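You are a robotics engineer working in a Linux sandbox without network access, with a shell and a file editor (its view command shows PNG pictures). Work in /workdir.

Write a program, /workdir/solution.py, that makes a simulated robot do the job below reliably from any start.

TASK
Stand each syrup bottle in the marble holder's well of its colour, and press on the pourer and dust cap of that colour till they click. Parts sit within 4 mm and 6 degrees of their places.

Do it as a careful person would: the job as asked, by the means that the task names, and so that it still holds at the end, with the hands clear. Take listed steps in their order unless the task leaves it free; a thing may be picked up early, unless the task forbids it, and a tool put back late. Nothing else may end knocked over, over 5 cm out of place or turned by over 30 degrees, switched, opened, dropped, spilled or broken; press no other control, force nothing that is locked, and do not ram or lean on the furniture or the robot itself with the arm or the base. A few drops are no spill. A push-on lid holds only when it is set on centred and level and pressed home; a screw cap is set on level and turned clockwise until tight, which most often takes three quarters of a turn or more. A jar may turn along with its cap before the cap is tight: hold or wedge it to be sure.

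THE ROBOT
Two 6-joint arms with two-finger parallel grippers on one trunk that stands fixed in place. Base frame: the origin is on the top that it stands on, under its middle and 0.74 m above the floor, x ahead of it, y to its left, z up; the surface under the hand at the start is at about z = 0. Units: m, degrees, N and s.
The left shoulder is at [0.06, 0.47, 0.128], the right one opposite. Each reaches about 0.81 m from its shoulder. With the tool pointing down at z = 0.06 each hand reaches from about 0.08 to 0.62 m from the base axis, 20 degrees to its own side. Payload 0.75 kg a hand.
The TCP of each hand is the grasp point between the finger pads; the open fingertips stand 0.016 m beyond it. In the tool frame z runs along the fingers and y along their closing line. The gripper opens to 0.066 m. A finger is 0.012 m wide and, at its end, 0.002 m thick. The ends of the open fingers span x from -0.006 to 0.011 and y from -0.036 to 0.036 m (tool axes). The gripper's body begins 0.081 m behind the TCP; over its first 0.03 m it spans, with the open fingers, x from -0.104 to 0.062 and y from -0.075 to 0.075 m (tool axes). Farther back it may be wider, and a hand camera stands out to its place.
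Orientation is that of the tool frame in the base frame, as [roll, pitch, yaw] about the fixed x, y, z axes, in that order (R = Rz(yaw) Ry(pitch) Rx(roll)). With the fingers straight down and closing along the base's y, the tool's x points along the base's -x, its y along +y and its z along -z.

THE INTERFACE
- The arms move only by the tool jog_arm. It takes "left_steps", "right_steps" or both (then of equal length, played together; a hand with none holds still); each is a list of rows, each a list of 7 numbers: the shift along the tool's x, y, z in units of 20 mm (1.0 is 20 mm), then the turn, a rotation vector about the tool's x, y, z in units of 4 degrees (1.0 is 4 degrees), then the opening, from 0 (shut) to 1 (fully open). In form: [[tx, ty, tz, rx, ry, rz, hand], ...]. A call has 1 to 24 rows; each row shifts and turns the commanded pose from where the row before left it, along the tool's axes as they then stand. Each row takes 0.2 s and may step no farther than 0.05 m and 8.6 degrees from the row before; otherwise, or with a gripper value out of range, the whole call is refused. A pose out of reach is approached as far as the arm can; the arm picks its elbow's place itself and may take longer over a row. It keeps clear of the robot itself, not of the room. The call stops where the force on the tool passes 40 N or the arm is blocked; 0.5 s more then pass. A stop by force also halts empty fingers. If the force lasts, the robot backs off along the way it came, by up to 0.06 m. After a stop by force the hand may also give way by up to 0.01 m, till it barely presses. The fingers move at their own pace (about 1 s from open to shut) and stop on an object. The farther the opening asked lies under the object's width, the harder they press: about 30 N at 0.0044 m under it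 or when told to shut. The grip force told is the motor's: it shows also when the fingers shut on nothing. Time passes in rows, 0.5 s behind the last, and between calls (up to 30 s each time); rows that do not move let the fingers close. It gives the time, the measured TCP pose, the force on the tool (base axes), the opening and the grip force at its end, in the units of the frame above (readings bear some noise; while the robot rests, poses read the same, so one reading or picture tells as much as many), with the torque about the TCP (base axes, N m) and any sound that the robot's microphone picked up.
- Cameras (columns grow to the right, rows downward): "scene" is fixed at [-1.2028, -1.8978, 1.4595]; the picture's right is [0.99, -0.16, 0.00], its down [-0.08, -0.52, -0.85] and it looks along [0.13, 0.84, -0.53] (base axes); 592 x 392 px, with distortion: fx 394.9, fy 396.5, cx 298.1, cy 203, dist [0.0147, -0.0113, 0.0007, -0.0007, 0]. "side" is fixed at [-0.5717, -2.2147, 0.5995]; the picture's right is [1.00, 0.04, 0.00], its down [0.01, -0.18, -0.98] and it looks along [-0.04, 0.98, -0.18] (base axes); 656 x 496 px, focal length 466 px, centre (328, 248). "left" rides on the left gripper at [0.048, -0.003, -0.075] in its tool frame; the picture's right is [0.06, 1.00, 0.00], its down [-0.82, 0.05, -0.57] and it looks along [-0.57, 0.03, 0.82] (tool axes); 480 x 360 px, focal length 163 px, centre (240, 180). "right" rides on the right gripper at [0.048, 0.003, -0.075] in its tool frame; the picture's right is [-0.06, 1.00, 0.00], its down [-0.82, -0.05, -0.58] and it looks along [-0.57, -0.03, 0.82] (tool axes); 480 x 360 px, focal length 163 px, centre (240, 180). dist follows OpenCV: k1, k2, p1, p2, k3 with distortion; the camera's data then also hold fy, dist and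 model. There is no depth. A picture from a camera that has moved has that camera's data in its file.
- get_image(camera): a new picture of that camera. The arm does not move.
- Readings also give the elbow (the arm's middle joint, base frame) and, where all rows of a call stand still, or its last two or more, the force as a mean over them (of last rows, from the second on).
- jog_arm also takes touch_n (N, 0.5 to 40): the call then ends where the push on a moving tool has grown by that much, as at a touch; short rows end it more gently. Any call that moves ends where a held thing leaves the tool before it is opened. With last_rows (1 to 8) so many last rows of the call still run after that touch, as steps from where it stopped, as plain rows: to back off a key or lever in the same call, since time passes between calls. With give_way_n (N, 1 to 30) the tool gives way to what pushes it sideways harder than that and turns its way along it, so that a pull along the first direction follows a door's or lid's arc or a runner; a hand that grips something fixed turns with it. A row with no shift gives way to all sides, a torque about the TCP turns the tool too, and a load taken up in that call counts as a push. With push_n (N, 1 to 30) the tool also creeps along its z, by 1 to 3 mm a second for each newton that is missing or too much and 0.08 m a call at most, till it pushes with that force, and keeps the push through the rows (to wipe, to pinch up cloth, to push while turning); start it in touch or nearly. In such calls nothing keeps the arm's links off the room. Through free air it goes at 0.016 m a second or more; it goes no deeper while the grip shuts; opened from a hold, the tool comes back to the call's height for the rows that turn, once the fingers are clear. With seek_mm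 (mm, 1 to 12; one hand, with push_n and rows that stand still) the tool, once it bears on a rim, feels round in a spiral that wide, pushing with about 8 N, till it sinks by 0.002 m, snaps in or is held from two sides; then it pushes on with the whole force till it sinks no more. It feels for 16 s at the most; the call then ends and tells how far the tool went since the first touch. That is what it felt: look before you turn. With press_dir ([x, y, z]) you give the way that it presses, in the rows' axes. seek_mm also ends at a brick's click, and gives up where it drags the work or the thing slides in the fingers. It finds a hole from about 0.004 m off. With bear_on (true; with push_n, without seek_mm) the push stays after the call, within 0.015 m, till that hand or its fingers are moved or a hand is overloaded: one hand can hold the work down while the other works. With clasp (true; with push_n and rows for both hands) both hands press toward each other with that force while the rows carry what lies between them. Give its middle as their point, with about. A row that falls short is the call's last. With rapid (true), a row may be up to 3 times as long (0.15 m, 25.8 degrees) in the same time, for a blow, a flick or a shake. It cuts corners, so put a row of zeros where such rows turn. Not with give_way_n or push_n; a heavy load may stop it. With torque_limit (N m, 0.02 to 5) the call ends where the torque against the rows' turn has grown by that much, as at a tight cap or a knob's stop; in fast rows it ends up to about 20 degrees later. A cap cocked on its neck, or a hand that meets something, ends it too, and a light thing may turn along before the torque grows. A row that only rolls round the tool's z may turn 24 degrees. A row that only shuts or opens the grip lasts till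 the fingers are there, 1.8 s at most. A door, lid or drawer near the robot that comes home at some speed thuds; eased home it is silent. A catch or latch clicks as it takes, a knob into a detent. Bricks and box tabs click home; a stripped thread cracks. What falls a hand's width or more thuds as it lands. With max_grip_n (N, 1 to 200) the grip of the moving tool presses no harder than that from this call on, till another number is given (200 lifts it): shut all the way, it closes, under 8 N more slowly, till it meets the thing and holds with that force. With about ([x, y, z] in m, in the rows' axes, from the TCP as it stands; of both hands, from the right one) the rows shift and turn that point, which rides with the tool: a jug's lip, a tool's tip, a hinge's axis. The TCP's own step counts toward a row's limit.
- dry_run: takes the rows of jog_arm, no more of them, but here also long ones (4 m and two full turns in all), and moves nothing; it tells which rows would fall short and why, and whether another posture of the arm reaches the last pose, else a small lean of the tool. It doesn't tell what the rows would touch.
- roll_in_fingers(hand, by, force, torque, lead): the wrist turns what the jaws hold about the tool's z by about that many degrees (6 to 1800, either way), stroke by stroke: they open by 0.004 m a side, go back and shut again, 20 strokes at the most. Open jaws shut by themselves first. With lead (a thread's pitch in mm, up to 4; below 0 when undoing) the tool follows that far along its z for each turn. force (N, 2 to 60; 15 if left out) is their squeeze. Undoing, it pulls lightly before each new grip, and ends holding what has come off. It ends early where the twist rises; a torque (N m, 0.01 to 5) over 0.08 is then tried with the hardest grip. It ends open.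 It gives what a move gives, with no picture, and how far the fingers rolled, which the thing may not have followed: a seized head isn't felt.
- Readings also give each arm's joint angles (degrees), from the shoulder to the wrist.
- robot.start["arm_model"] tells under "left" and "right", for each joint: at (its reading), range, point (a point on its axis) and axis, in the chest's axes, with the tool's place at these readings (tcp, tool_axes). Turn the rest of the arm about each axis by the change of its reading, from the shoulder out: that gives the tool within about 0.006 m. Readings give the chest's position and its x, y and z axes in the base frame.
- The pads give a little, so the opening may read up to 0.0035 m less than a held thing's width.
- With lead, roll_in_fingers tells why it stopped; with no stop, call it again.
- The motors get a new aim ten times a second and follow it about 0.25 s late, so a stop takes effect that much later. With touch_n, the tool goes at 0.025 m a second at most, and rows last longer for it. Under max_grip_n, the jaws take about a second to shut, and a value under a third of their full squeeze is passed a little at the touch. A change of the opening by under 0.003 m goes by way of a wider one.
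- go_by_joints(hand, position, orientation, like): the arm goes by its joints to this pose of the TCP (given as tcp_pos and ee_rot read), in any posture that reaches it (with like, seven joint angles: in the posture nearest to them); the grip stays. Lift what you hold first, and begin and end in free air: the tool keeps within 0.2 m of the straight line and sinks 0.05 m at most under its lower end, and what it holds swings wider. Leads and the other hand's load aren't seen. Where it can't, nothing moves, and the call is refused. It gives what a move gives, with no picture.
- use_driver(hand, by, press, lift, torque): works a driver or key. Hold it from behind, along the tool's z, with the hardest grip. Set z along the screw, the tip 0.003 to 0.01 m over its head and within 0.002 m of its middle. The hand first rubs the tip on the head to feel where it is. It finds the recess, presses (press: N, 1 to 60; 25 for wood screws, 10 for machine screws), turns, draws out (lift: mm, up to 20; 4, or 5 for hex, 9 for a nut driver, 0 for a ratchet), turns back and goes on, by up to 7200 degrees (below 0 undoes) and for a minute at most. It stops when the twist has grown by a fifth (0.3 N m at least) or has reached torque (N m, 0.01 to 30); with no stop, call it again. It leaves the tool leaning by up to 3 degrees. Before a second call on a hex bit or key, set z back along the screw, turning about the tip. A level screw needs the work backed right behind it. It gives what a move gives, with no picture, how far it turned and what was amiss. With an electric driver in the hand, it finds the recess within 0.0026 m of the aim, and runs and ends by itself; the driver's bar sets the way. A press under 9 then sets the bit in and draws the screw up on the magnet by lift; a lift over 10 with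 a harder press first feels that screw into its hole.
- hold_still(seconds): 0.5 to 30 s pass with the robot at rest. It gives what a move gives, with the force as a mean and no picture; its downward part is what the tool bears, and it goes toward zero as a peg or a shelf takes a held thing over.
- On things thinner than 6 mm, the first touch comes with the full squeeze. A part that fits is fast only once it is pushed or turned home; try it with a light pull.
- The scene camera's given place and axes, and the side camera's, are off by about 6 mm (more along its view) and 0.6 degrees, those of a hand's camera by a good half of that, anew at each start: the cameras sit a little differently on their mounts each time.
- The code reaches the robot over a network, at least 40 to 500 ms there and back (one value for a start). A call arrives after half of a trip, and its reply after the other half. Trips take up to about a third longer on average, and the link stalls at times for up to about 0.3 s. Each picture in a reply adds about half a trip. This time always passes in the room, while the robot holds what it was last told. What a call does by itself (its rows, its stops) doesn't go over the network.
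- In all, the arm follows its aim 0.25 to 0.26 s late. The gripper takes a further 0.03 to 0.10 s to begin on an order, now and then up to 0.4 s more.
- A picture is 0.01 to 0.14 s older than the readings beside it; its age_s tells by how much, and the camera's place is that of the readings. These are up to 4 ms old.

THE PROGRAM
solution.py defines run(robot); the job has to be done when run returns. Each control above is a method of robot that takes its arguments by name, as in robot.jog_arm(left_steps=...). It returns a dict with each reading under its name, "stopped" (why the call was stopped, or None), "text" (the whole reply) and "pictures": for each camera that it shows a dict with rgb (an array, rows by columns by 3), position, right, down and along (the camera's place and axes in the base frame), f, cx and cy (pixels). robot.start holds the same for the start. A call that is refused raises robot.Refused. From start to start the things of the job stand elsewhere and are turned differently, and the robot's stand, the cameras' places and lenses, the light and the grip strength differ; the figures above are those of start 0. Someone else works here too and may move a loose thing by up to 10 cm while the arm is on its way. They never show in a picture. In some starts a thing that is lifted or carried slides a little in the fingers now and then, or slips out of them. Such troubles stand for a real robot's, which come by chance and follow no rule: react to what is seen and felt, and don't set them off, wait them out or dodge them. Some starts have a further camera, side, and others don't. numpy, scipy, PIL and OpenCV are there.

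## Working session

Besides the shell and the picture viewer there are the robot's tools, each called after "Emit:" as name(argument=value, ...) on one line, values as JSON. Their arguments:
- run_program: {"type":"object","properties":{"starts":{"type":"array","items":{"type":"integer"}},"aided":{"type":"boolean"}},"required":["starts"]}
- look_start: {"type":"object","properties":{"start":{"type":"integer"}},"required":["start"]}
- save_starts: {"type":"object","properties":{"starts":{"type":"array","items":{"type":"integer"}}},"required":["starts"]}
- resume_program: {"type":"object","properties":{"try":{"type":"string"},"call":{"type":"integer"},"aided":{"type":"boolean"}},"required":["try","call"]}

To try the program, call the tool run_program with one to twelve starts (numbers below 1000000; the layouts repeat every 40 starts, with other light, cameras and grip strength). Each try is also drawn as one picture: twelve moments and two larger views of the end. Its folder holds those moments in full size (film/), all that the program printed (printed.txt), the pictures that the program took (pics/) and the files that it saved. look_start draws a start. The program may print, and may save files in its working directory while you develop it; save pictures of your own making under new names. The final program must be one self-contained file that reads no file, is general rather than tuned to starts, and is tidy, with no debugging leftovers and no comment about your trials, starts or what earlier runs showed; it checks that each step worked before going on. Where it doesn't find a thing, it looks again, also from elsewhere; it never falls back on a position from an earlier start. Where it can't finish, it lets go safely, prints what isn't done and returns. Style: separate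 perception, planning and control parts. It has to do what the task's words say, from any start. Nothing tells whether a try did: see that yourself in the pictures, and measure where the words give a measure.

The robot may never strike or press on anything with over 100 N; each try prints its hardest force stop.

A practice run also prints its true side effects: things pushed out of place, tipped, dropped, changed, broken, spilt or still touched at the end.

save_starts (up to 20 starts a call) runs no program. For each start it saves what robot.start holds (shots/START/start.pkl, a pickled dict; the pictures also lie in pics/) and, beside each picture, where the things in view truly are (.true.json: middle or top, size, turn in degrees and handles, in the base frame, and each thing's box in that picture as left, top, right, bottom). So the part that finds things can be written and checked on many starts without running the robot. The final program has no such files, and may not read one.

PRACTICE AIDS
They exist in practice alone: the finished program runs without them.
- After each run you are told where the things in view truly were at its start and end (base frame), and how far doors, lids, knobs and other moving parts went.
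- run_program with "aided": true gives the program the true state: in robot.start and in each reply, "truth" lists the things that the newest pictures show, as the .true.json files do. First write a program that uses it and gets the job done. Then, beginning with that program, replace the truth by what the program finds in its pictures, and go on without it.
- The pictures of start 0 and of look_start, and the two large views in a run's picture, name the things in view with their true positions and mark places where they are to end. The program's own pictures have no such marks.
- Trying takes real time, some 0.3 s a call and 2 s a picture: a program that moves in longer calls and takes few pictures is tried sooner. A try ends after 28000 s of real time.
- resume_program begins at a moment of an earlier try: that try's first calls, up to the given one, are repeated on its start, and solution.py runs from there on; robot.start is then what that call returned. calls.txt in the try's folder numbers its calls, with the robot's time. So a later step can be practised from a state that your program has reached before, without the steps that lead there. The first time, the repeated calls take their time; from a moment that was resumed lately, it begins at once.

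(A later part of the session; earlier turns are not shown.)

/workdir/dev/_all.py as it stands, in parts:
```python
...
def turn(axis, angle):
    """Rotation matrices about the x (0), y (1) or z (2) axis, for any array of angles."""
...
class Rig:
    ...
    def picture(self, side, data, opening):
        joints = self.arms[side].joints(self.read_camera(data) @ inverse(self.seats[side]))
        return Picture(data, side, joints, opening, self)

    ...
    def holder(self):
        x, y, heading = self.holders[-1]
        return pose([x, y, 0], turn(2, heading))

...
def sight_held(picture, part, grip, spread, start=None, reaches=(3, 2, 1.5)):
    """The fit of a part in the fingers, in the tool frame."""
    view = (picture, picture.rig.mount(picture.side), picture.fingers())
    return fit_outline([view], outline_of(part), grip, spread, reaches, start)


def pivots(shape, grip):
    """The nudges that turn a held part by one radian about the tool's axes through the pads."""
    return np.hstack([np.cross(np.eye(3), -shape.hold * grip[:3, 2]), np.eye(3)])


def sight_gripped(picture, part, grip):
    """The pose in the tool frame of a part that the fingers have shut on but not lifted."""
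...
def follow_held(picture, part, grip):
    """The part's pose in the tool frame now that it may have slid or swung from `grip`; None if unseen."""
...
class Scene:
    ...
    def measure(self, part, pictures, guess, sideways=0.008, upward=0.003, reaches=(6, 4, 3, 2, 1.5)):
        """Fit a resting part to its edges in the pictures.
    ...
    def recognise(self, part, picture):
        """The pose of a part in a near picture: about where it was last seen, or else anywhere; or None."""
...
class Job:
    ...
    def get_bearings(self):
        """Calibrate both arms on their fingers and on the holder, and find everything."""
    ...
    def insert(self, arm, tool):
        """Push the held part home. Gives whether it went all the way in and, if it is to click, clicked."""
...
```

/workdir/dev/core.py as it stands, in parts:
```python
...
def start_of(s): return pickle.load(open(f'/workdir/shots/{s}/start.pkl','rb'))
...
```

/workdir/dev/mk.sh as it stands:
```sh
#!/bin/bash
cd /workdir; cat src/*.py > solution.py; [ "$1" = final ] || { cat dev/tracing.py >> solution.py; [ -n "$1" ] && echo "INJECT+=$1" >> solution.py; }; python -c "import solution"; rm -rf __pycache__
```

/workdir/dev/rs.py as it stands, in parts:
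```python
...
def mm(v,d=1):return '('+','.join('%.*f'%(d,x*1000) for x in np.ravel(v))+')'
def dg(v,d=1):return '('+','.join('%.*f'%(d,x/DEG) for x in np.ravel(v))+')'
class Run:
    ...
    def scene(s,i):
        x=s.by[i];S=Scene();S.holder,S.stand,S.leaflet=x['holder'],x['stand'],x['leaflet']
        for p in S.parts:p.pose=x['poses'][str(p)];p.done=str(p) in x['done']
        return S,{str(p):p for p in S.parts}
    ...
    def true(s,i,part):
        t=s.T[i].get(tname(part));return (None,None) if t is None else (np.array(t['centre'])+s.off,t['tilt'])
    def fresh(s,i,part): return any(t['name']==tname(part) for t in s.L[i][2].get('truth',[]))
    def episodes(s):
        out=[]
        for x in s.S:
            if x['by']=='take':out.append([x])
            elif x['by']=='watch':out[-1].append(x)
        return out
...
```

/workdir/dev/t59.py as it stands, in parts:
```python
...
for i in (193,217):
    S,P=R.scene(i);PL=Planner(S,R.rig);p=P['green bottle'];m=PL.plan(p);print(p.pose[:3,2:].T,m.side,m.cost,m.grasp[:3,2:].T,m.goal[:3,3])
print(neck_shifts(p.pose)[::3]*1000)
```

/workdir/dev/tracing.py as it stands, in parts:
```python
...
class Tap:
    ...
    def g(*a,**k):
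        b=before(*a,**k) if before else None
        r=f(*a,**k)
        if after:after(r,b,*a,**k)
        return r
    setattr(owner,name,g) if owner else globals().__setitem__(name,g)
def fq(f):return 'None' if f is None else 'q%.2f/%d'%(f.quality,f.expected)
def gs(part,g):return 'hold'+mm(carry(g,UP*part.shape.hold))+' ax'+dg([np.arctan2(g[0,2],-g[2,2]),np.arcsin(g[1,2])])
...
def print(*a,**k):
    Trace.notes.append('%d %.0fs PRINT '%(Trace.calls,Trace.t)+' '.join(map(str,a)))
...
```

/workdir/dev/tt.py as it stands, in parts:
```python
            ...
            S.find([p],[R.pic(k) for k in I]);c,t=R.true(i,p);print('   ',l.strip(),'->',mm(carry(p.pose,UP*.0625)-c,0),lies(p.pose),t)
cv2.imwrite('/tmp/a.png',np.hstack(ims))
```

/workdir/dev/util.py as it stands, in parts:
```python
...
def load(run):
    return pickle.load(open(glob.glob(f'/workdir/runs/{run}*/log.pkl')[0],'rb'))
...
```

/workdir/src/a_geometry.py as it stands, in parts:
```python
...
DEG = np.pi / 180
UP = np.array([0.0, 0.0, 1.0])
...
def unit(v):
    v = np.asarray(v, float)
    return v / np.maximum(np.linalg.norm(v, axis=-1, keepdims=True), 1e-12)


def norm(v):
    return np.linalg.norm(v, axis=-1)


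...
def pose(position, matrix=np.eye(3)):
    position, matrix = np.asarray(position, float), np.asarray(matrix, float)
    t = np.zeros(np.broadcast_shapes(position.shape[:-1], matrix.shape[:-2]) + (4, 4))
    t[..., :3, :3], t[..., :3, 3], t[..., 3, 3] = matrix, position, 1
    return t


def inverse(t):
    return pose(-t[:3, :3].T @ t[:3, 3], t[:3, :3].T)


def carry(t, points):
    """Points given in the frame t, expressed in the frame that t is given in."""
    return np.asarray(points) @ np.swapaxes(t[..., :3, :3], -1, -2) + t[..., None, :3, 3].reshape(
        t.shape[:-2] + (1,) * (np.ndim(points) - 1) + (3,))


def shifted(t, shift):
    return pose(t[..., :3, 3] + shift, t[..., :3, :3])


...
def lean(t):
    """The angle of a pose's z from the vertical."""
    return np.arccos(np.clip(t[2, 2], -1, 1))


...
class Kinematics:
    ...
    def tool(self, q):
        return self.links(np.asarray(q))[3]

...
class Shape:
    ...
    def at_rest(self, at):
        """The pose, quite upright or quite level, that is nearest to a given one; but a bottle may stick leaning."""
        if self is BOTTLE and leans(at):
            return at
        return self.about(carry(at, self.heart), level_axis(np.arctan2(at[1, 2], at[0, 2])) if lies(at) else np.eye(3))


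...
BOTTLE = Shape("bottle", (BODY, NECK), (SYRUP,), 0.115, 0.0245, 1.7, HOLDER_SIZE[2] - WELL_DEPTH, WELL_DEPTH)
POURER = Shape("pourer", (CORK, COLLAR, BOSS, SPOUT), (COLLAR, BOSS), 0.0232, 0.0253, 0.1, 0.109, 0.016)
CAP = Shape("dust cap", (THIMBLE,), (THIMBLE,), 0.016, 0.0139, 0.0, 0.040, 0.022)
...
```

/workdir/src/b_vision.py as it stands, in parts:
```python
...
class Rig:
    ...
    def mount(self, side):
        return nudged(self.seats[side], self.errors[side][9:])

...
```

```bash
cd /workdir && grep -n get_image runs/032_start1031/calls.txt | awk -F: '{print NR": "$2}' | sed -n 95,125p | tr '\n' ';'; echo; ls runs/032_start1031/pics/*.png | sed 's/.*pics\///' | tail -n +5 | awk '{print NR": "$0}' | sed -n 95,125p | tr '\n' ';'; cat dev/rs.py | head -30; cat dev/rp.py | head -30
```

```text
95: 369 758.9 s get_image;96: 374 767.5 s get_image;97: 378 776.8 s get_image;98: 383 785.2 s get_image;99: 389 800.4 s get_image;100: 394 809.2 s get_image;101: 397 815.5 s get_image;102: 402 824.0 s get_image;103: 409 842.6 s get_image;104: 416 854.2 s get_image;105: 419 860.5 s get_image;106: 424 868.9 s get_image;107: 428 878.1 s get_image;108: 433 886.6 s get_image;109: 435 890.1 s get_image;110: 440 898.6 s get_image;111: 442 902.0 s get_image;112: 447 910.3 s get_image;113: 452 922.5 s get_image;114: 457 931.0 s get_image;115: 460 937.4 s get_image;116: 469 956.6 s get_image;117: 472 962.9 s get_image;118: 479 973.8 s get_image;119: 483 983.1 s get_image;120: 485 985.7 s get_image;121: 487 989.3 s get_image;122: 489 992.8 s get_image;123: 491 995.6 s get_image;124: 493 998.8 s get_image;125: 495 1001.4 s get_image;
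95: 416_right.png;96: 421_right.png;97: 425_right.png;98: 431_right.png;99: 437_right.png;100: 442_right.png;101: 445_right.png;102: 451_right.png;103: 458_right.png;104: 465_right.png;105: 468_right.png;106: 474_right.png;107: 478_right.png;108: 483_right.png;109: 485_right.png;110: 490_right.png;111: 492_right.png;112: 498_right.png;113: 503_right.png;114: 508_right.png;115: 511_right.png;116: 520_right.png;117: 524_right.png;118: 531_right.png;119: 535_left.png;120: 537_left.png;121: 539_left.png;122: 541_left.png;123: 543_left.png;124: 545_left.png;125: 547_left.png;from lg import *
NAME=dict(red='blood orange',yellow='lemon',green='mint',purple='blackcurrant')
def tname(p):return NAME[p.colour]+' syrup bottle' if p.shape is BOTTLE else str(p)
def mm(v,d=1):return '('+','.join('%.*f'%(d,x*1000) for x in np.ravel(v))+')'
def dg(v,d=1):return '('+','.join('%.*f'%(d,x/DEG) for x in np.ravel(v))+')'
class Run:
    def __init__(s,name):
        s.name=name;s.L=getlog(name);s.S=pickle.load(open(f'/workdir/runs/{name}/snaps.pkl','rb'));s.rig=Rig(Replay(s.L).start);s.rig.errors=s.S[-1]['errors'];s.off=s.S[-1]['off']
        s.by={x['i']:x for x in s.S};s.T=[];T={}
        for n,k,r in s.L:
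            T=dict(T);T.update({t['name']:t for t in r.get('truth',[])});s.T.append(T)
    def scene(s,i):
        x=s.by[i];S=Scene();S.holder,S.stand,S.leaflet=x['holder'],x['stand'],x['leaflet']
        for p in S.parts:p.pose=x['poses'][str(p)];p.done=str(p) in x['done']
        return S,{str(p):p for p in S.parts}
    def pic(s,i):
        x=s.by[i];v=s.L[i][2]['pictures'][x['side']];p=s.rig.picture(x['side'],dict(v,rgb=rgb_of(v)),x['opening'])
        if x['part']:p.held=(s.scene(i)[1][x['part']].shape,x['grip'])
        return p
    def true(s,i,part):
        t=s.T[i].get(tname(part));return (None,None) if t is None else (np.array(t['centre'])+s.off,t['tilt'])
    def fresh(s,i,part): return any(t['name']==tname(part) for t in s.L[i][2].get('truth',[]))
    def episodes(s):
        out=[]
        for x in s.S:
            if x['by']=='take':out.append([x])
            elif x['by']=='watch':out[-1].append(x)
        return out
def runs(pat): return [Run(d.split('/')[-2]) for d in sorted(glob.glob(f'/workdir/runs/{pat}/snaps.pkl'))]
import sys,os,types
from lg import *
src=open('/workdir/solution.py').read();m=types.ModuleType('m');sys.modules['m']=m;exec(compile(src,'m','exec'),m.__dict__)
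os.makedirs('/tmp/rp',exist_ok=True);os.chdir('/tmp/rp');m.Trace.verbose=True
m.Job.finish=lambda s:None
try:m.run(Replay(getlog(sys.argv[1])))
except Replay.End as e:print('diverged',e)
```

```bash
cd /workdir && sed -n 369,375p runs/032_start1031/calls.txt && cat > solution.py <<'EOF'
def show(r):
    print(r['right_tcp_pos'], r['right_ee_rot'], r['right_wrist_force'], r['right_grip_width'])
    for t in r.get('truth', []):
        if t['name'] in ('green pourer', 'mint syrup bottle'):
            print(t['name'], t['centre'], t['tilt'], {k: v for k, v in t.items() if k in ('axis', 'up', 'yaw')})
def run(robot):
    show(robot.get_image(camera='right'))
EOF
```

```text
369 758.9 s get_image
370 761.0 s jog_arm
371 762.9 s jog_arm
372 764.4 s jog_arm
373 767.4 s jog_arm
374 767.5 s get_image
375 770.8 s jog_arm
```

Emit:
resume_program(try="032_start1031", call=372, aided=true)

```text
start 1031: the program crashed; ended at 765 s after 1 calls; force stops 0; side effects: sy green pourer is still touched; picture: runs/034_start1031/film.png
truly, at the start (base frame, m): marble bottle holder middle [0.242, -0.039, 0.021], turned 178.0 degrees; blood orange syrup bottle middle [0.264, 0.206, 0.063], turned -155.0 degrees; lemon syrup bottle middle [0.378, 0.137, 0.063], turned -97.0 degrees; mint syrup bottle middle [0.353, 0.294, 0.063], turned -177.0 degrees; blackcurrant syrup bottle middle [0.121, 0.313, 0.063], turned -173.0 degrees; red pourer middle [0.201, -0.17, 0.031], turned 147.0 degrees; red dust cap middle [0.31, -0.314, 0.04], turned 91.0 degrees; yellow pourer middle [0.151, -0.174, 0.031], turned 12.0 degrees; yellow dust cap middle [0.34, -0.204, 0.04], turned -15.0 degrees; green pourer middle [0.364, -0.133, 0.013], turned -168.0 degrees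; green dust cap middle [0.345, -0.242, 0.04], turned 21.0 degrees; purple pourer middle [0.471, -0.328, 0.031], turned -49.0 degrees; purple dust cap middle [0.304, -0.36, 0.04], turned -149.0 degrees; pourer stand middle [0.339, -0.285, 0.013], turned -89.0 degrees; syrup leaflet middle [0.596, -0.049, 0.133], turned -86.0 degrees
truly, at the end (base frame, m): marble bottle holder middle [0.242, -0.039, 0.021], turned 178.0 degrees; blood orange syrup bottle middle [0.355, -0.055, 0.077], turned -155.0 degrees; lemon syrup bottle middle [0.281, -0.053, 0.077], turned -108.0 degrees; mint syrup bottle middle [0.203, -0.049, 0.077], turned 135.0 degrees; blackcurrant syrup bottle middle [0.127, -0.048, 0.077], turned 92.0 degrees; red pourer middle [0.355, -0.055, 0.154], turned 159.0 degrees; red dust cap middle [0.31, -0.314, 0.04], turned 91.0 degrees; yellow pourer middle [0.281, -0.053, 0.154], turned 48.0 degrees; yellow dust cap middle [0.34, -0.204, 0.04], turned -15.0 degrees; green pourer middle [0.203, -0.057, 0.17], turned 140.0 degrees; green dust cap middle [0.345, -0.242, 0.04], turned 21.0 degrees; purple pourer middle [0.127, -0.048, 0.154], turned 21.0 degrees; purple dust cap middle [0.304, -0.36, 0.04], turned -149.0 degrees; pourer stand middle [0.339, -0.285, 0.013], turned -89.0 degrees; syrup leaflet middle [0.596, -0.049, 0.133], turned -86.0 degrees
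Traceback (most recent call last):
  File "solution.py", line 7, in run
    show(robot.get_image(camera='right'))
    ~~~~^^^^^^^^^^^^^^^^^^^^^^^^^^^^^^^^^
  File "solution.py", line 2, in show
    print(r['right_tcp_pos'], r['right_ee_rot'], r['right_wrist_force'], r['right_grip_width'])
          ~^^^^^^^^^^^^^^^^^
KeyError: 'right_tcp_pos'
```

```bash
cd /workdir && dev/mk.sh final && cmp solution.py dev/final_032.py && echo restored
```

```text
restored
```

```bash
cd /workdir/dev && cat > t1031.py <<'EOF'
from rs import *
import json
R=Run('033_start1031'); rig=R.rig
def pic(n,w):
    d=json.load(open(f'/workdir/runs/032_start1031/pics/{n}_right.json')); d['rgb']=cv2.imread(f'/workdir/runs/032_start1031/pics/{n}_right.png')[...,::-1].copy()
    return rig.picture('right',d,w)
i=[x['i'] for x in R.S if x['part']=='green pourer'][-1]
S,P=R.scene(i); part=P['green pourer']; g0=R.by[i]['grip']; print('off',R.off,'aided grip',gs(part,g0) if 'gs' in globals() else mm(carry(g0,UP*POURER.hold)))
def gs(g):return 'hold'+mm(carry(g,UP*POURER.hold))+' ax'+dg([np.arctan2(g[0,2],-g[2,2]),np.arcsin(g[1,2])])
for n in (398,402,408,414,416,421,425):
    p=pic(n,0.0253); p.held=(POURER,g0)
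    f=sight_held(p,part,g0,[.003]*3+[4*DEG]*3,reaches=(5,3,2,1.5))
    print(n,'free held',gs(f.pose),'q%.2f'%f.quality,'foot',mm(carry(p.tool@f.pose,[0,0,0])-R.off),'mid',mm(carry(p.tool@f.pose,UP*.031)-R.off))
b=P['green bottle']
for ns in ((408,),(414,408),(416,408),(421,),(425,421),(431,),(437,431)):
    ps=[pic(n,.0253) for n in ns]
    for p in ps:p.held=(POURER,g0)
    f=S.measure(b,ps,b.pose,.003,.0015,(4,3,2,1.5)); print(ns,'bottle',mm(f.pose[:3,3]-R.off),'q%.2f/%d'%(f.quality,f.expected),'guess',mm(b.pose[:3,3]-R.off))
ims=[]
for n in (378,380,383,391,398,402):
    i=cv2.imread(f'/workdir/runs/032_start1031/pics/{n}_right.png'); i=np.clip((i/255.)**0.7*255,0,255).astype(np.uint8)
    i=cv2.resize(i[60:260,140:340],(400,400),interpolation=cv2.INTER_CUBIC); cv2.putText(i,str(n),(4,18),0,.6,(255,255,255),2); ims.append(i)
cv2.imwrite('/tmp/a.png',np.vstack([np.hstack(ims[:3]),np.hstack(ims[3:])]))
EOF
python t1031.py
```

```text
off [-0.01  0.    0.  ] aided grip (2.2,0.3,8.5)
398 free held hold(1.2,0.4,8.4) ax(-47.0,-1.1) q0.63 foot (203.8,-58.3,152.5) mid (204.2,-54.7,183.3)
402 free held hold(1.3,0.3,8.1) ax(-47.2,-1.3) q0.61 foot (203.4,-57.5,153.6) mid (203.8,-54.8,184.5)
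408 free held hold(1.2,0.3,8.3) ax(-47.1,-1.4) q0.58 foot (201.8,-57.1,214.5) mid (202.0,-54.5,245.4)
414 free held hold(1.3,0.4,8.2) ax(-47.5,-1.4) q0.64 foot (204.7,-57.2,152.8) mid (204.3,-55.3,183.8)
416 free held hold(1.1,0.4,8.3) ax(-47.0,-1.2) q0.65 foot (205.3,-56.6,151.1) mid (204.8,-56.0,182.1)
421 free held hold(0.7,0.3,9.5) ax(-48.3,-1.6) q0.65 foot (201.8,-53.7,212.3) mid (201.4,-52.8,243.3)
425 free held hold(1.4,0.4,7.9) ax(-47.0,-1.2) q0.72 foot (206.7,-53.0,152.6) mid (205.9,-52.5,183.6)
(408,) bottle (203.9,-48.7,14.6) q0.91/70 guess (203.8,-49.1,14.0)
(414, 408) bottle (204.1,-48.4,14.1) q0.82/151 guess (203.8,-49.1,14.0)
(416, 408) bottle (204.2,-48.2,13.9) q0.79/146 guess (203.8,-49.1,14.0)
(421,) bottle (204.3,-48.0,14.8) q0.96/70 guess (203.8,-49.1,14.0)
(425, 421) bottle (204.5,-47.4,14.0) q0.82/145 guess (203.8,-49.1,14.0)
(431,) bottle (204.4,-47.9,14.8) q0.95/65 guess (203.8,-49.1,14.0)
(437, 431) bottle (204.5,-47.4,14.2) q0.82/141 guess (203.8,-49.1,14.0)
```

View /tmp/a.png

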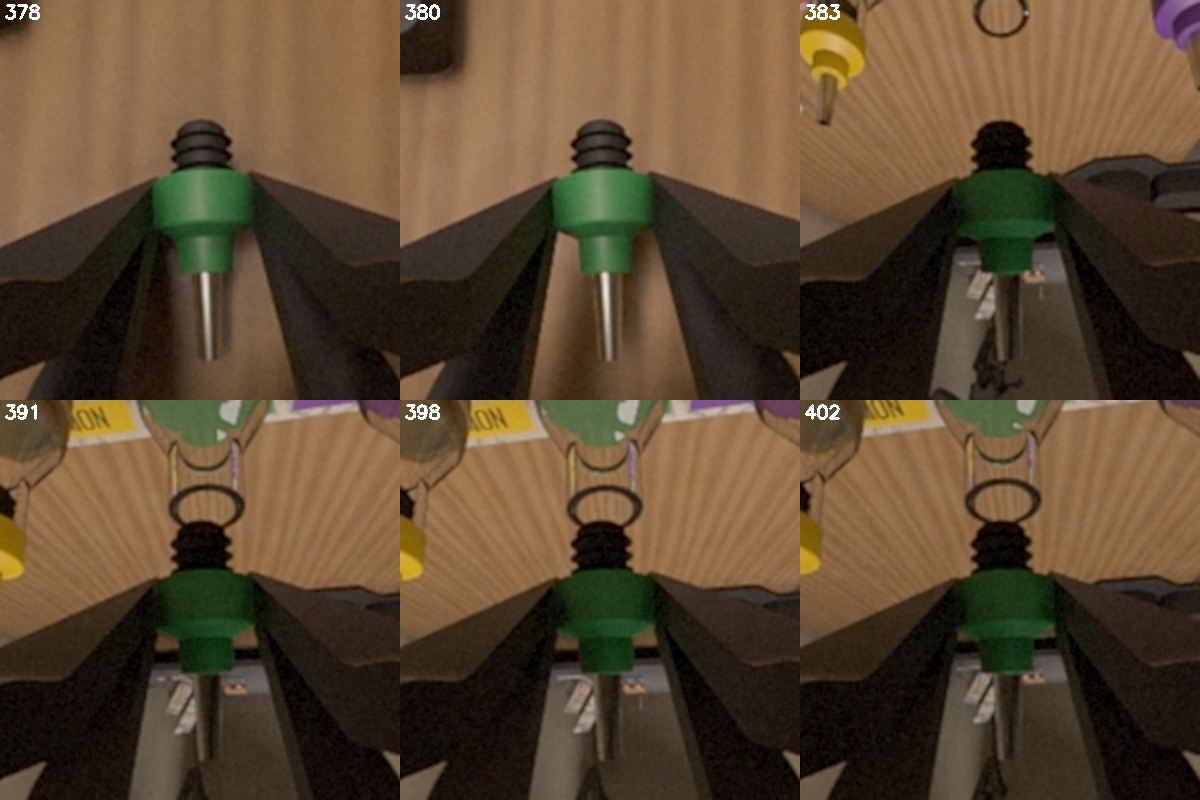

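```bash
cd /workdir/dev && cat > t1031b.py <<'EOF'
from rs import *
import json
R=Run('033_start1031'); rig=R.rig
def pic(n,w):
    d=json.load(open(f'/workdir/runs/032_start1031/pics/{n}_right.json')); d['rgb']=cv2.imread(f'/workdir/runs/032_start1031/pics/{n}_right.png')[...,::-1].copy()
    return rig.picture('right',d,w)
def gs(g):return 'hold'+mm(carry(g,UP*POURER.hold))+' ax'+dg([np.arctan2(g[0,2],-g[2,2]),np.arcsin(g[1,2])])
xs=[x for x in R.S if x['about']=='green pourer' and x['by']=='approach']
i=xs[-1]['i']; S,P=R.scene(i); part=P['green pourer']
ps=[]
for n in (367,372):
    ps.insert(0,pic(n,.0513)); part.pose=S.recognise(part,ps[0]); print(n,mm(carry(part.pose,UP*.031)-R.off),lean(part.pose)/DEG)
f=S.measure(part,ps,part.pose,.004,.002); part.pose=POURER.at_rest(f.pose); print('meas',mm(carry(part.pose,UP*.031)-R.off),f.quality)
p=pic(378,.0253); g=inverse(p.tool)@part.pose; g=shifted(g,-carry(g,UP*POURER.hold)*[0,1,0]); print('prior',gs(g), 'down',-p.tool[2,:3],'ray',unit(carry(g,UP*POURER.hold)-rig.mount('right')[:3,3]))
g=sight_gripped(p,part,g); print('gripped',gs(g)); g0=g
for n in (380,383,391,398,402,408):
    p=pic(n,.0253); r=follow_held(p,part,g); g=g if r is None else r
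    print(n,gs(g),'q%.2f'%sight_held(p,part,g,[1e-5]*6,reaches=(1.5,)).quality, 'q0 %.2f'%sight_held(p,part,g0,[1e-5]*6,reaches=(1.5,)).quality)
p=pic(380,.0253); ray=unit(carry(g0,UP*POURER.hold)-rig.mount('right')[:3,3])
for d in np.arange(-8,13,2)*1e-3:
    f=sight_held(p,part,shifted(g0,ray*d),[3e-4]*3+[.3*DEG]*3,reaches=(2,1.5)); print('%.0f:%.2f/%d'%(d*1e3,f.quality,f.expected),end=' ')
EOF
python t1031b.py; grep -n "def fit_outline" -A62 ../src/b_vision.py | cut -d- -f2- | cut -c1-130
```

```text
367 (463.7,-469.9,11.5) 89.77277676709049
372 (464.2,-470.3,14.4) 89.39377552027977
meas (464.3,-470.4,14.5) 0.6822157434402333
prior hold(1.6,0.0,7.7) ax(-50.2,-0.8) down [-0.64  0.    0.77] ray [-0.5  -0.02  0.86]
gripped hold(1.8,0.2,7.5) ax(-48.6,-1.1)
380 hold(1.5,0.2,8.1) ax(-47.1,-1.3) q0.76 q0 0.74
383 hold(1.5,0.2,8.1) ax(-47.1,-1.3) q0.58 q0 0.67
391 hold(1.5,0.2,8.1) ax(-47.1,-1.3) q0.55 q0 0.64
398 hold(1.5,0.2,8.1) ax(-47.1,-1.3) q0.48 q0 0.58
402 hold(1.5,0.2,8.1) ax(-47.1,-1.3) q0.56 q0 0.57
408 hold(1.5,0.2,8.1) ax(-47.1,-1.3) q0.56 q0 0.54
-8:0.42/120 -6:0.49/119 -4:0.56/121 -2:0.65/122 0:0.74/123 2:0.74/125 4:0.75/126 6:0.66/128 8:0.56/128 10:0.51/129 12:0.42/131 254:def fit_outline(views, outline_of, guess, spread, reaches=(5, 3, 2, 1.5), start=None):
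    """Fit a thing's pose to its edges in views, each a picture, its camera's pose and a mask.

    `outline_of` gives the outline as seen from a point in the thing's frame; `spread` holds
    the standard deviations, or the covariance, of the six-vector by which `guess` may be off.
    """
    spread = np.asarray(spread, float)
    covariance = spread if spread.ndim == 2 else np.diag(spread ** 2)
    prior = np.diag(np.r_[np.zeros(6), EDGE_BIAS ** -2])
    prior[:6, :6] = np.linalg.inv(covariance)
    edge = np.ones((9, 9), np.uint8)
    views = [(picture, camera, cv2.dilate(np.pad(hidden[1:-1, 1:-1], 1, constant_values=1), edge[:5, :5]))
             for picture, camera, hidden in views]
    at = guess if start is None else start
    for reach in reaches:
        parts = [edge_equations(picture, camera, hidden, outline_of(carry(inverse(at), camera[:3, 3])), at, reach)
                 for picture, camera, hidden in views]
        rows, miss = np.vstack([p[0] for p in parts]), np.concatenate([p[1] for p in parts])
        offset, step = np.r_[difference(at, guess), np.zeros(EDGE_GROUPS)], np.zeros(6 + EDGE_GROUPS)
        for scale in reach * np.array([1.0, 0.5, 0.3, 0.25, 0.25]):
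            weight = 1 / (1 + ((miss - rows @ step) / scale) ** 2) / EDGE_NOISE ** 2
            data = rows.T * weight @ rows
            step = np.linalg.solve(data + prior, rows.T * weight @ miss - prior @ offset)
        at = nudged(at, step)
    bias = np.linalg.inv(data[6:, 6:] + prior[6:, 6:])
    return Fit(at, data[:6, :6] - data[:6, 6:] @ bias @ data[6:, :6],
               int((abs(miss - rows @ step) < 0.7).sum()), sum(p[2] for p in parts))


# ---- the holder, which also serves as the target that the arms are calibrated on ----

def rectangle(middle, size, counts, edge):
    x, y = np.diag([size[0], size[1], 0])[:2] / 2
    return [Outline.line(middle + way * across - 0.85 * run, middle + way * across + 0.85 * run,
                         way * unit(across), count, edge)
            for run, across, count in ((x, y, counts[0]), (y, x, counts[1])) for way in (-1, 1)]


HOLDER_OUTLINE = Outline.join(
    rectangle(UP * HOLDER_SIZE[2], HOLDER_SIZE, (40, 14), Edge(BLUENESS))
    + [Outline.circle(well_middle(c), WELL_RADIUS, 24, Edge(-BRIGHTNESS, 1)) for c in COLOURS]
    + [side for c in COLOURS for side in rectangle(label_middle(c), LABEL_SIZE, (10, 4), Edge(LABEL_EDGE[c], 2))])


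def holder_guesses(picture):
    """Poses of the holder at which a row of coloured patches would be its labels."""
    spots = {}
    for colour in COLOURS:
        spots[colour] = []
        for pixels in picture.blobs(colour, 12):
            (x, y), size, _ = cv2.minAreaRect(picture.on_plane(pixels, HOLDER_SIZE[2])[:, :2].astype(np.float32))
            if 0.045 < max(size) < 0.09 and 0.009 < min(size) < 0.05:
                spots[colour].append(np.array([x, y]))
    guesses = []
    for first, second in itertools.combinations(COLOURS, 2):
        span = label_middle(second)[0] - label_middle(first)[0]
        for a, b in itertools.product(spots[first], spots[second]):
            if abs(norm(b - a) / span - 1) < 0.2:
                heading = turn(2, np.arctan2(*(b - a)[::-1]))
                middle = (label_middle(first) + label_middle(second)) / 2 * [1, 1, 0]
                at = pose(np.r_[(a + b) / 2, 0] - heading @ middle, heading)
                votes = sum(any(norm(carry(at, label_middle(c))[:2] - s) < 0.02 for s in spots[c]) for c in COLOURS)
                guesses.append((votes, span, at))
```

```bash
cd /workdir/dev && cat > t1031c.py <<'EOF'
from rs import *
import json
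R=Run('033_start1031')
class Rb: pass
rb=Rb(); rb.start=start_of(1031); job=Job(rb); rig=job.rig; S=job.scene
D='/workdir/runs/032_start1031/pics/'
names=sorted(f.split('/')[-1][:-4] for f in glob.glob(D+'*.png'))[4:]
def pic(n,w):
    n=n if isinstance(n,str) else f'{n}_right'
    d=json.load(open(D+n+'.json')); d['rgb']=cv2.imread(D+n+'.png')[...,::-1].copy()
    return rig.picture(n.split('_')[1],d,w)
ps=[pic(n,.066) for n in names[:26]]
job.first_look=lambda:ps[:14]; it=iter([ps[14:20],ps[20:26]]); job.tour=lambda a,p:next(it)
job.get_bearings()
print(np.round(rig.errors['right']*1e3,1)); print(np.round(R.rig.errors['right']*1e3,1))
off=np.r_[rig.holder[:2,3]-[.242,-.039],0]
def gs(g):return 'hold'+mm(carry(g,UP*POURER.hold))+' ax'+dg([np.arctan2(g[0,2],-g[2,2]),np.arcsin(g[1,2])])
xs=[x for x in R.S if x['about']=='green pourer' and x['by']=='approach']
S0,P0=R.scene(xs[-1]['i'])
P={str(p):p for p in S.parts}
for k,p in P.items(): p.pose,p.done=P0[k].pose,P0[k].done
part=P['green pourer']; part.pose=shifted(part.pose,[0,-.02,0])
for n in (356,363): 
    part.pose=S.recognise(part,pic(n,.0513)) if n==363 else part.pose
print('rel',mm(carry(part.pose,UP*.031)-off))
ps=[]
for n in (367,372):
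    ps.insert(0,pic(n,.0513)); part.pose=S.recognise(part,ps[0]); print(n,mm(carry(part.pose,UP*.031)-off),lean(part.pose)/DEG)
    if n==367: part.pose=POURER.at_rest(part.pose)
f=S.measure(part,ps,part.pose,.004,.002); part.pose=POURER.at_rest(f.pose); print('meas',mm(carry(part.pose,UP*.031)-off),f.quality)
p=pic(378,.0253); g=inverse(p.tool)@part.pose; g=shifted(g,-carry(g,UP*POURER.hold)*[0,1,0]); print('prior',gs(g))
g=sight_gripped(p,part,g); print('gripped',gs(g)); g0=g
for dz in (-.002,-.001,0,.001,.002):
  g=shifted(g0,-dz*p.tool[2,:3]); print('--',dz)
  for n in (380,383,391,398,402,408):
    q=pic(n,.0253); r=follow_held(q,part,g)
    if r is not g: print(n,r is not None and gs(r),'q%.2f'%sight_held(q,part,g if r is None else r,[1e-5]*6,reaches=(1.5,)).quality)
    g=g if r is None else r
EOF
python t1031c.py
```

```text
[-10.1   1.5  -0.2  61.8  41.9  -7.1   6.4  -0.4   3.4  -0.4  -1.6   4.8  -3.7  -8.3   2.2]
[-9.9  1.3 -0.5 61.7 41.8 -6.5  6.4 -0.5  3.4 -0.4 -1.7  4.9 -3.9 -8.3  1.8]
rel (464.3,-471.1,14.3)
367 (463.7,-470.4,13.7) 89.72983188174533
372 (464.2,-470.3,14.5) 89.46089929984417
meas (464.3,-470.4,14.6) 0.673469387755102
prior hold(1.7,0.0,7.5) ax(-50.1,-0.8)
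gripped hold(1.8,0.3,7.4) ax(-48.6,-1.1)
-- -0.002
380 hold(1.4,0.6,8.2) ax(-47.6,-0.7) q0.71
-- -0.001
380 hold(1.3,0.6,8.3) ax(-47.6,-0.7) q0.71
-- 0
380 hold(1.6,0.5,7.8) ax(-47.3,-1.3) q0.67
-- 0.001
-- 0.002
```

```bash
cd /workdir/dev && sed -i '/^for dz in/,$d' t1031c.py && cat >> t1031c.py <<'EOF'
g=follow_held(pic(380,.0253),part,g0); b=P['green bottle']; first=None
import _all
def far_of(picture,grip):
    shape, hold = part.shape, carry(grip, UP * part.shape.hold)
    down = unit(-picture.tool[2, :3] * [1, 0, 1])
    def fitted(at, slide, twist, reaches):
        roll, swing, _ = pivots(shape, at)
        ways = np.array([np.r_[slide * down, 0, 0, 0], twist * swing, 1 * DEG * roll])
        play = np.diag(np.r_[[0.1 * slide] * 3, [0.1 * DEG] * 3] ** 2)
        return sight_held(picture, part, at, ways.T @ ways + play, reaches=reaches)
    near = fitted(grip, 0.003, 2 * DEG, (3, 2, 1.5))
    starts = [pose(hold + slide * down, turn(1, twist)) @ shifted(grip, -hold) for slide in np.arange(-0.003, 0.013, 0.003) for twist in np.array([-16,-8,0,8,16])*DEG]
    far = max((fitted(start, 0.003, 5 * DEG, (4, 2.5, 1.5)) for start in starts), key=lambda fit: fit.matched - 0.5 * fit.expected)
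    return near,far
for n in (380,383,391,398,402,408,414,416,421,425,431,437,442,445,451,458,465,468,474,478,483,485,490,492,498,503,508,511):
    p=pic(n,.0253); p.held=(POURER,g); at=p.tool@g
    s=''
    if n<420:
        near,far=far_of(p,g); s='near %.2f %s far %.2f %s'%(near.quality,gs(near.pose),far.quality,gs(far.pose))
    print(n,'foot',mm(at[:3,3]-off,0),'axis',dg(at[:2,2],0),s)
EOF
python t1031c.py | tail -28
```

```text
380 foot (466,-440,40) axis (1,-57) near 0.70 hold(1.3,0.6,8.3) ax(-47.3,-0.8) far 0.74 hold(-2.3,0.4,13.6) ax(-41.2,-1.5)
383 foot (200,-82,217) axis (0,7) near 0.70 hold(1.4,0.5,7.9) ax(-48.0,-1.2) far 0.71 hold(1.4,0.5,7.9) ax(-48.2,-1.3)
391 foot (204,-58,152) axis (1,7) near 0.65 hold(1.5,0.5,8.0) ax(-47.2,-1.2) far 0.66 hold(1.5,0.4,8.0) ax(-46.9,-1.1)
398 foot (204,-59,153) axis (1,7) near 0.62 hold(1.5,0.4,7.9) ax(-47.3,-1.1) far 0.62 hold(1.8,0.5,8.1) ax(-41.8,-1.1)
402 foot (203,-58,153) axis (1,5) near 0.62 hold(1.4,0.4,7.7) ax(-47.5,-1.3) far 0.61 hold(1.4,0.4,7.8) ax(-47.7,-1.3)
408 foot (202,-58,214) axis (0,5) near 0.56 hold(1.4,0.4,7.8) ax(-47.3,-1.4) far 0.56 hold(1.4,0.5,7.7) ax(-47.8,-1.4)
414 foot (205,-58,153) axis (-1,3) near 0.60 hold(1.5,0.5,7.8) ax(-47.9,-1.5) far 0.62 hold(1.5,0.5,7.8) ax(-48.3,-1.4)
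416 foot (205,-57,151) axis (-1,1) near 0.67 hold(1.4,0.4,7.7) ax(-47.5,-1.1) far 0.67 hold(1.4,0.5,7.8) ax(-47.0,-1.2)
421 foot (202,-55,213) axis (-1,1) 
425 foot (207,-53,152) axis (-1,1) 
431 foot (205,-52,212) axis (-2,1) 
437 foot (206,-54,153) axis (-1,1) 
442 foot (205,-55,212) axis (-1,1) 
445 foot (204,-54,152) axis (-1,1) 
451 foot (203,-51,212) axis (-1,1) 
458 foot (209,-54,153) axis (-1,1) 
465 foot (209,-81,214) axis (-1,1) 
468 foot (206,-54,150) axis (-1,1) 
474 foot (203,-54,211) axis (-2,1) 
478 foot (208,-56,154) axis (-1,1) 
483 foot (206,-54,213) axis (-1,1) 
485 foot (207,-52,153) axis (-1,1) 
490 foot (204,-50,212) axis (-2,0) 
492 foot (208,-54,153) axis (-1,1) 
498 foot (206,-51,212) axis (-2,-0) 
503 foot (206,-55,154) axis (-1,1) 
508 foot (202,-56,215) axis (-2,1) 
511 foot (209,-53,152) axis (-1,1) 
```

```bash
cd /workdir/dev && nproc && cat > held3.py <<'EOF'
from rs import *
from multiprocessing import Pool
def variants(picture,part,grip):
    shape, hold = part.shape, carry(grip, UP * part.shape.hold)
    down = unit(-picture.tool[2, :3] * [1, 0, 1])
    def fitted(at, slide, twist, reaches):
        roll, swing, _ = pivots(shape, at)
        ways = np.array([np.r_[slide * down, 0, 0, 0], twist * swing, 1 * DEG * roll])
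        play = np.diag(np.r_[[0.1 * slide] * 3, [0.1 * DEG] * 3] ** 2)
        return sight_held(picture, part, at, ways.T @ ways + play, reaches=reaches)
    near = fitted(grip, 0.003, 2 * DEG, (3, 2, 1.5))
    fars=[]
    if near.quality<0.65:
        hanging = np.arctan2(np.cross(grip[:3, 2], -down)[1], grip[:3, 2] @ -down)
        twists = np.r_[np.array([-16, -8, 8, 16]) * DEG, np.linspace(0, hanging, 1 + int(abs(hanging) / (8 * DEG)))]
        fars=[fitted(pose(hold + slide * down, turn(1, twist)) @ shifted(grip, -hold), 0.003, 5 * DEG, (4, 2.5, 1.5)) for slide in np.arange(-0.003, 0.013, 0.003) for twist in twists]
    return [(f.pose,f.matched,f.expected,f.quality) for f in [near]+fars],down
def work(name):
    cv2.setNumThreads(1)
    R=Run(name);out=[]
    for ep in R.episodes():
        for a,x in zip(ep[1:],ep[1:]):
            if not x['part']:continue
            i=x['i'];S,P=R.scene(i);part=P[x['part']];p=R.pic(i)
            t,tilt=R.true(i,part)
            fits,down=variants(p,part,x['grip'])
            if len(fits)>1: out.append(dict(run=name,i=i,part=x['part'],grip=x['grip'],fits=fits,tool=p.tool,true=t,tilt=tilt,fresh=R.fresh(i,part),down=down,mount=R.rig.mount(x['side'])))
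    return out
if __name__=='__main__':
    names=[d.split('/')[-2] for pat in('019*','024*','025*','027*','033*') for d in sorted(glob.glob(f'/workdir/runs/{pat}/snaps.pkl'))]
    with Pool(4) as pool: res=sum(pool.map(work,names,1),[])
    pickle.dump(res,open('held3.pkl','wb'));print(len(names),len(res))
EOF
OMP_NUM_THREADS=1 OPENBLAS_NUM_THREADS=1 timeout 560 python held3.py
```

```text
2
41 77
```

```bash
cd /workdir/dev && cat > held4.py <<'EOF'
from rs import *
res=pickle.load(open('held3.pkl','rb'))
SH={'bottle':BOTTLE,'pourer':POURER,'dust':CAP}
def e(r,g):
    sh=SH[r['part'].split()[1]]
    return 'e%.0f/%.0f'%(norm(carry(r['tool']@g,UP*sh.height/2)-r['true'])*1e3,lean(r['tool']@g)/DEG-r['tilt'])
for r in res:
    sh=SH[r['part'].split()[1]];g=r['grip'];near,*fars=r['fits']
    far=max(fars,key=lambda f:f[1]-.5*f[2])
    acc=far[3]>max(.6,near[3]+.15) and far[1]>near[1]
    def away(f): return norm(carry(f[0],UP*sh.hold)-carry(g,UP*sh.hold))*1e3, np.arccos(np.clip(f[0][:3,2]@g[:3,2],-1,1))/DEG
    ray=unit(carry(g,UP*sh.hold)-r['mount'][:3,3])
    if acc or far[3]>near[3]+.08 and far[3]>.55:
        close=[f for f in fars if away(f)[0]<3 and away(f)[1]<4];c=max(close,key=lambda f:f[3]) if close else None
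        print(r['run'][:3]+r['run'][9:],r['i'],r['part'][:11],'ACC' if acc else '   ','ray%.0f'%(np.arccos(ray@r['down'])/DEG),'near %.2f %d %s'%(near[3],near[1],e(r,near[0])),'| far %.2f %d %s'%(far[3],far[1],e(r,far[0])),'away %.1f %.0f'%away(far),'| close',c and '%.2f'%c[3],'' if r['fresh'] else 'stale')
EOF
python held4.py
```

```text
01940 274 yellow pour ACC ray58 near 0.21 23 e6/-1 | far 0.89 104 e3/-0 away 5.9 0 | close None 
01944 150 green bottl ACC ray41 near 0.28 28 e5/-0 | far 0.73 72 e2/-0 away 4.4 1 | close 0.32 
01944 183 purple bott ACC ray42 near 0.37 39 e5/2 | far 0.73 74 e1/0 away 4.2 0 | close 0.37 
01949 83 yellow bott ACC ray41 near 0.48 49 e8/0 | far 0.79 77 e1/-0 away 5.6 0 | close 0.44 
01952 152 yellow bott ACC ray36 near 0.36 33 e5/2 | far 0.74 66 e2/1 away 4.8 0 | close 0.41 
01973 204 green bottl ACC ray30 near 0.05 2 e9/11 | far 0.96 44 e3/-1 away 0.8 13 | close 0.07 
01973 227 green bottl ACC ray12 near 0.18 8 e11/10 | far 0.96 43 e1/-1 away 0.9 11 | close 0.16 
01973 340 green bottl ACC ray28 near 0.10 4 e11/12 | far 0.91 40 e3/-1 away 1.4 13 | close 0.10 
01973 462 green bottl ACC ray43 near 0.05 2 e10/10 | far 1.00 41 e3/0 away 3.1 10 | close 0.17 
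01973 576 green bottl ACC ray28 near 0.14 6 e9/8 | far 0.77 84 e0/1 away 2.6 8 | close 0.16 
01973 715 purple pour ACC ray40 near 0.60 56 e3/1 | far 0.87 79 e1/0 away 3.6 0 | close 0.57 
02441 442 purple bott ACC ray38 near 0.16 29 e11/-5 | far 0.62 96 e1/1 away 7.4 7 | close 0.17 
02443 514 purple bott     ray40 near 0.48 88 e3/-2 | far 0.60 106 e1/-1 away 2.2 1 | close 0.60 
02443 519 purple bott ACC ray41 near 0.47 86 e3/-2 | far 0.65 115 e2/-1 away 1.7 1 | close 0.65 
02455 237 green bottl ACC ray46 near 0.31 34 e5/1 | far 0.75 80 e2/0 away 3.3 0 | close 0.37 
02460 213 yellow bott ACC ray38 near 0.37 34 e6/1 | far 0.79 73 e1/0 away 4.1 0 | close 0.27 
02473 535 purple bott ACC ray38 near 0.43 74 e2/0 | far 0.61 104 e2/0 away 3.0 0 | close 0.59 
02580 239 purple bott     ray61 near 0.45 53 e3/-0 | far 0.66 42 e3/-0 away 0.3 0 | close 0.66 
027102 80 red bottle ACC ray40 near 0.33 33 e6/0 | far 0.76 75 e1/-0 away 5.3 0 | close 0.32 
02796 179 purple bott ACC ray49 near 0.29 32 e6/-0 | far 0.74 75 e1/-0 away 5.2 0 | close 0.30 
```

```bash
cd /workdir && cmp solution.py dev/final_032.py && echo clean-final && grep -c "Trace\|truth\|pickle\|open(" solution.py
```

```text
clean-final
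0
```

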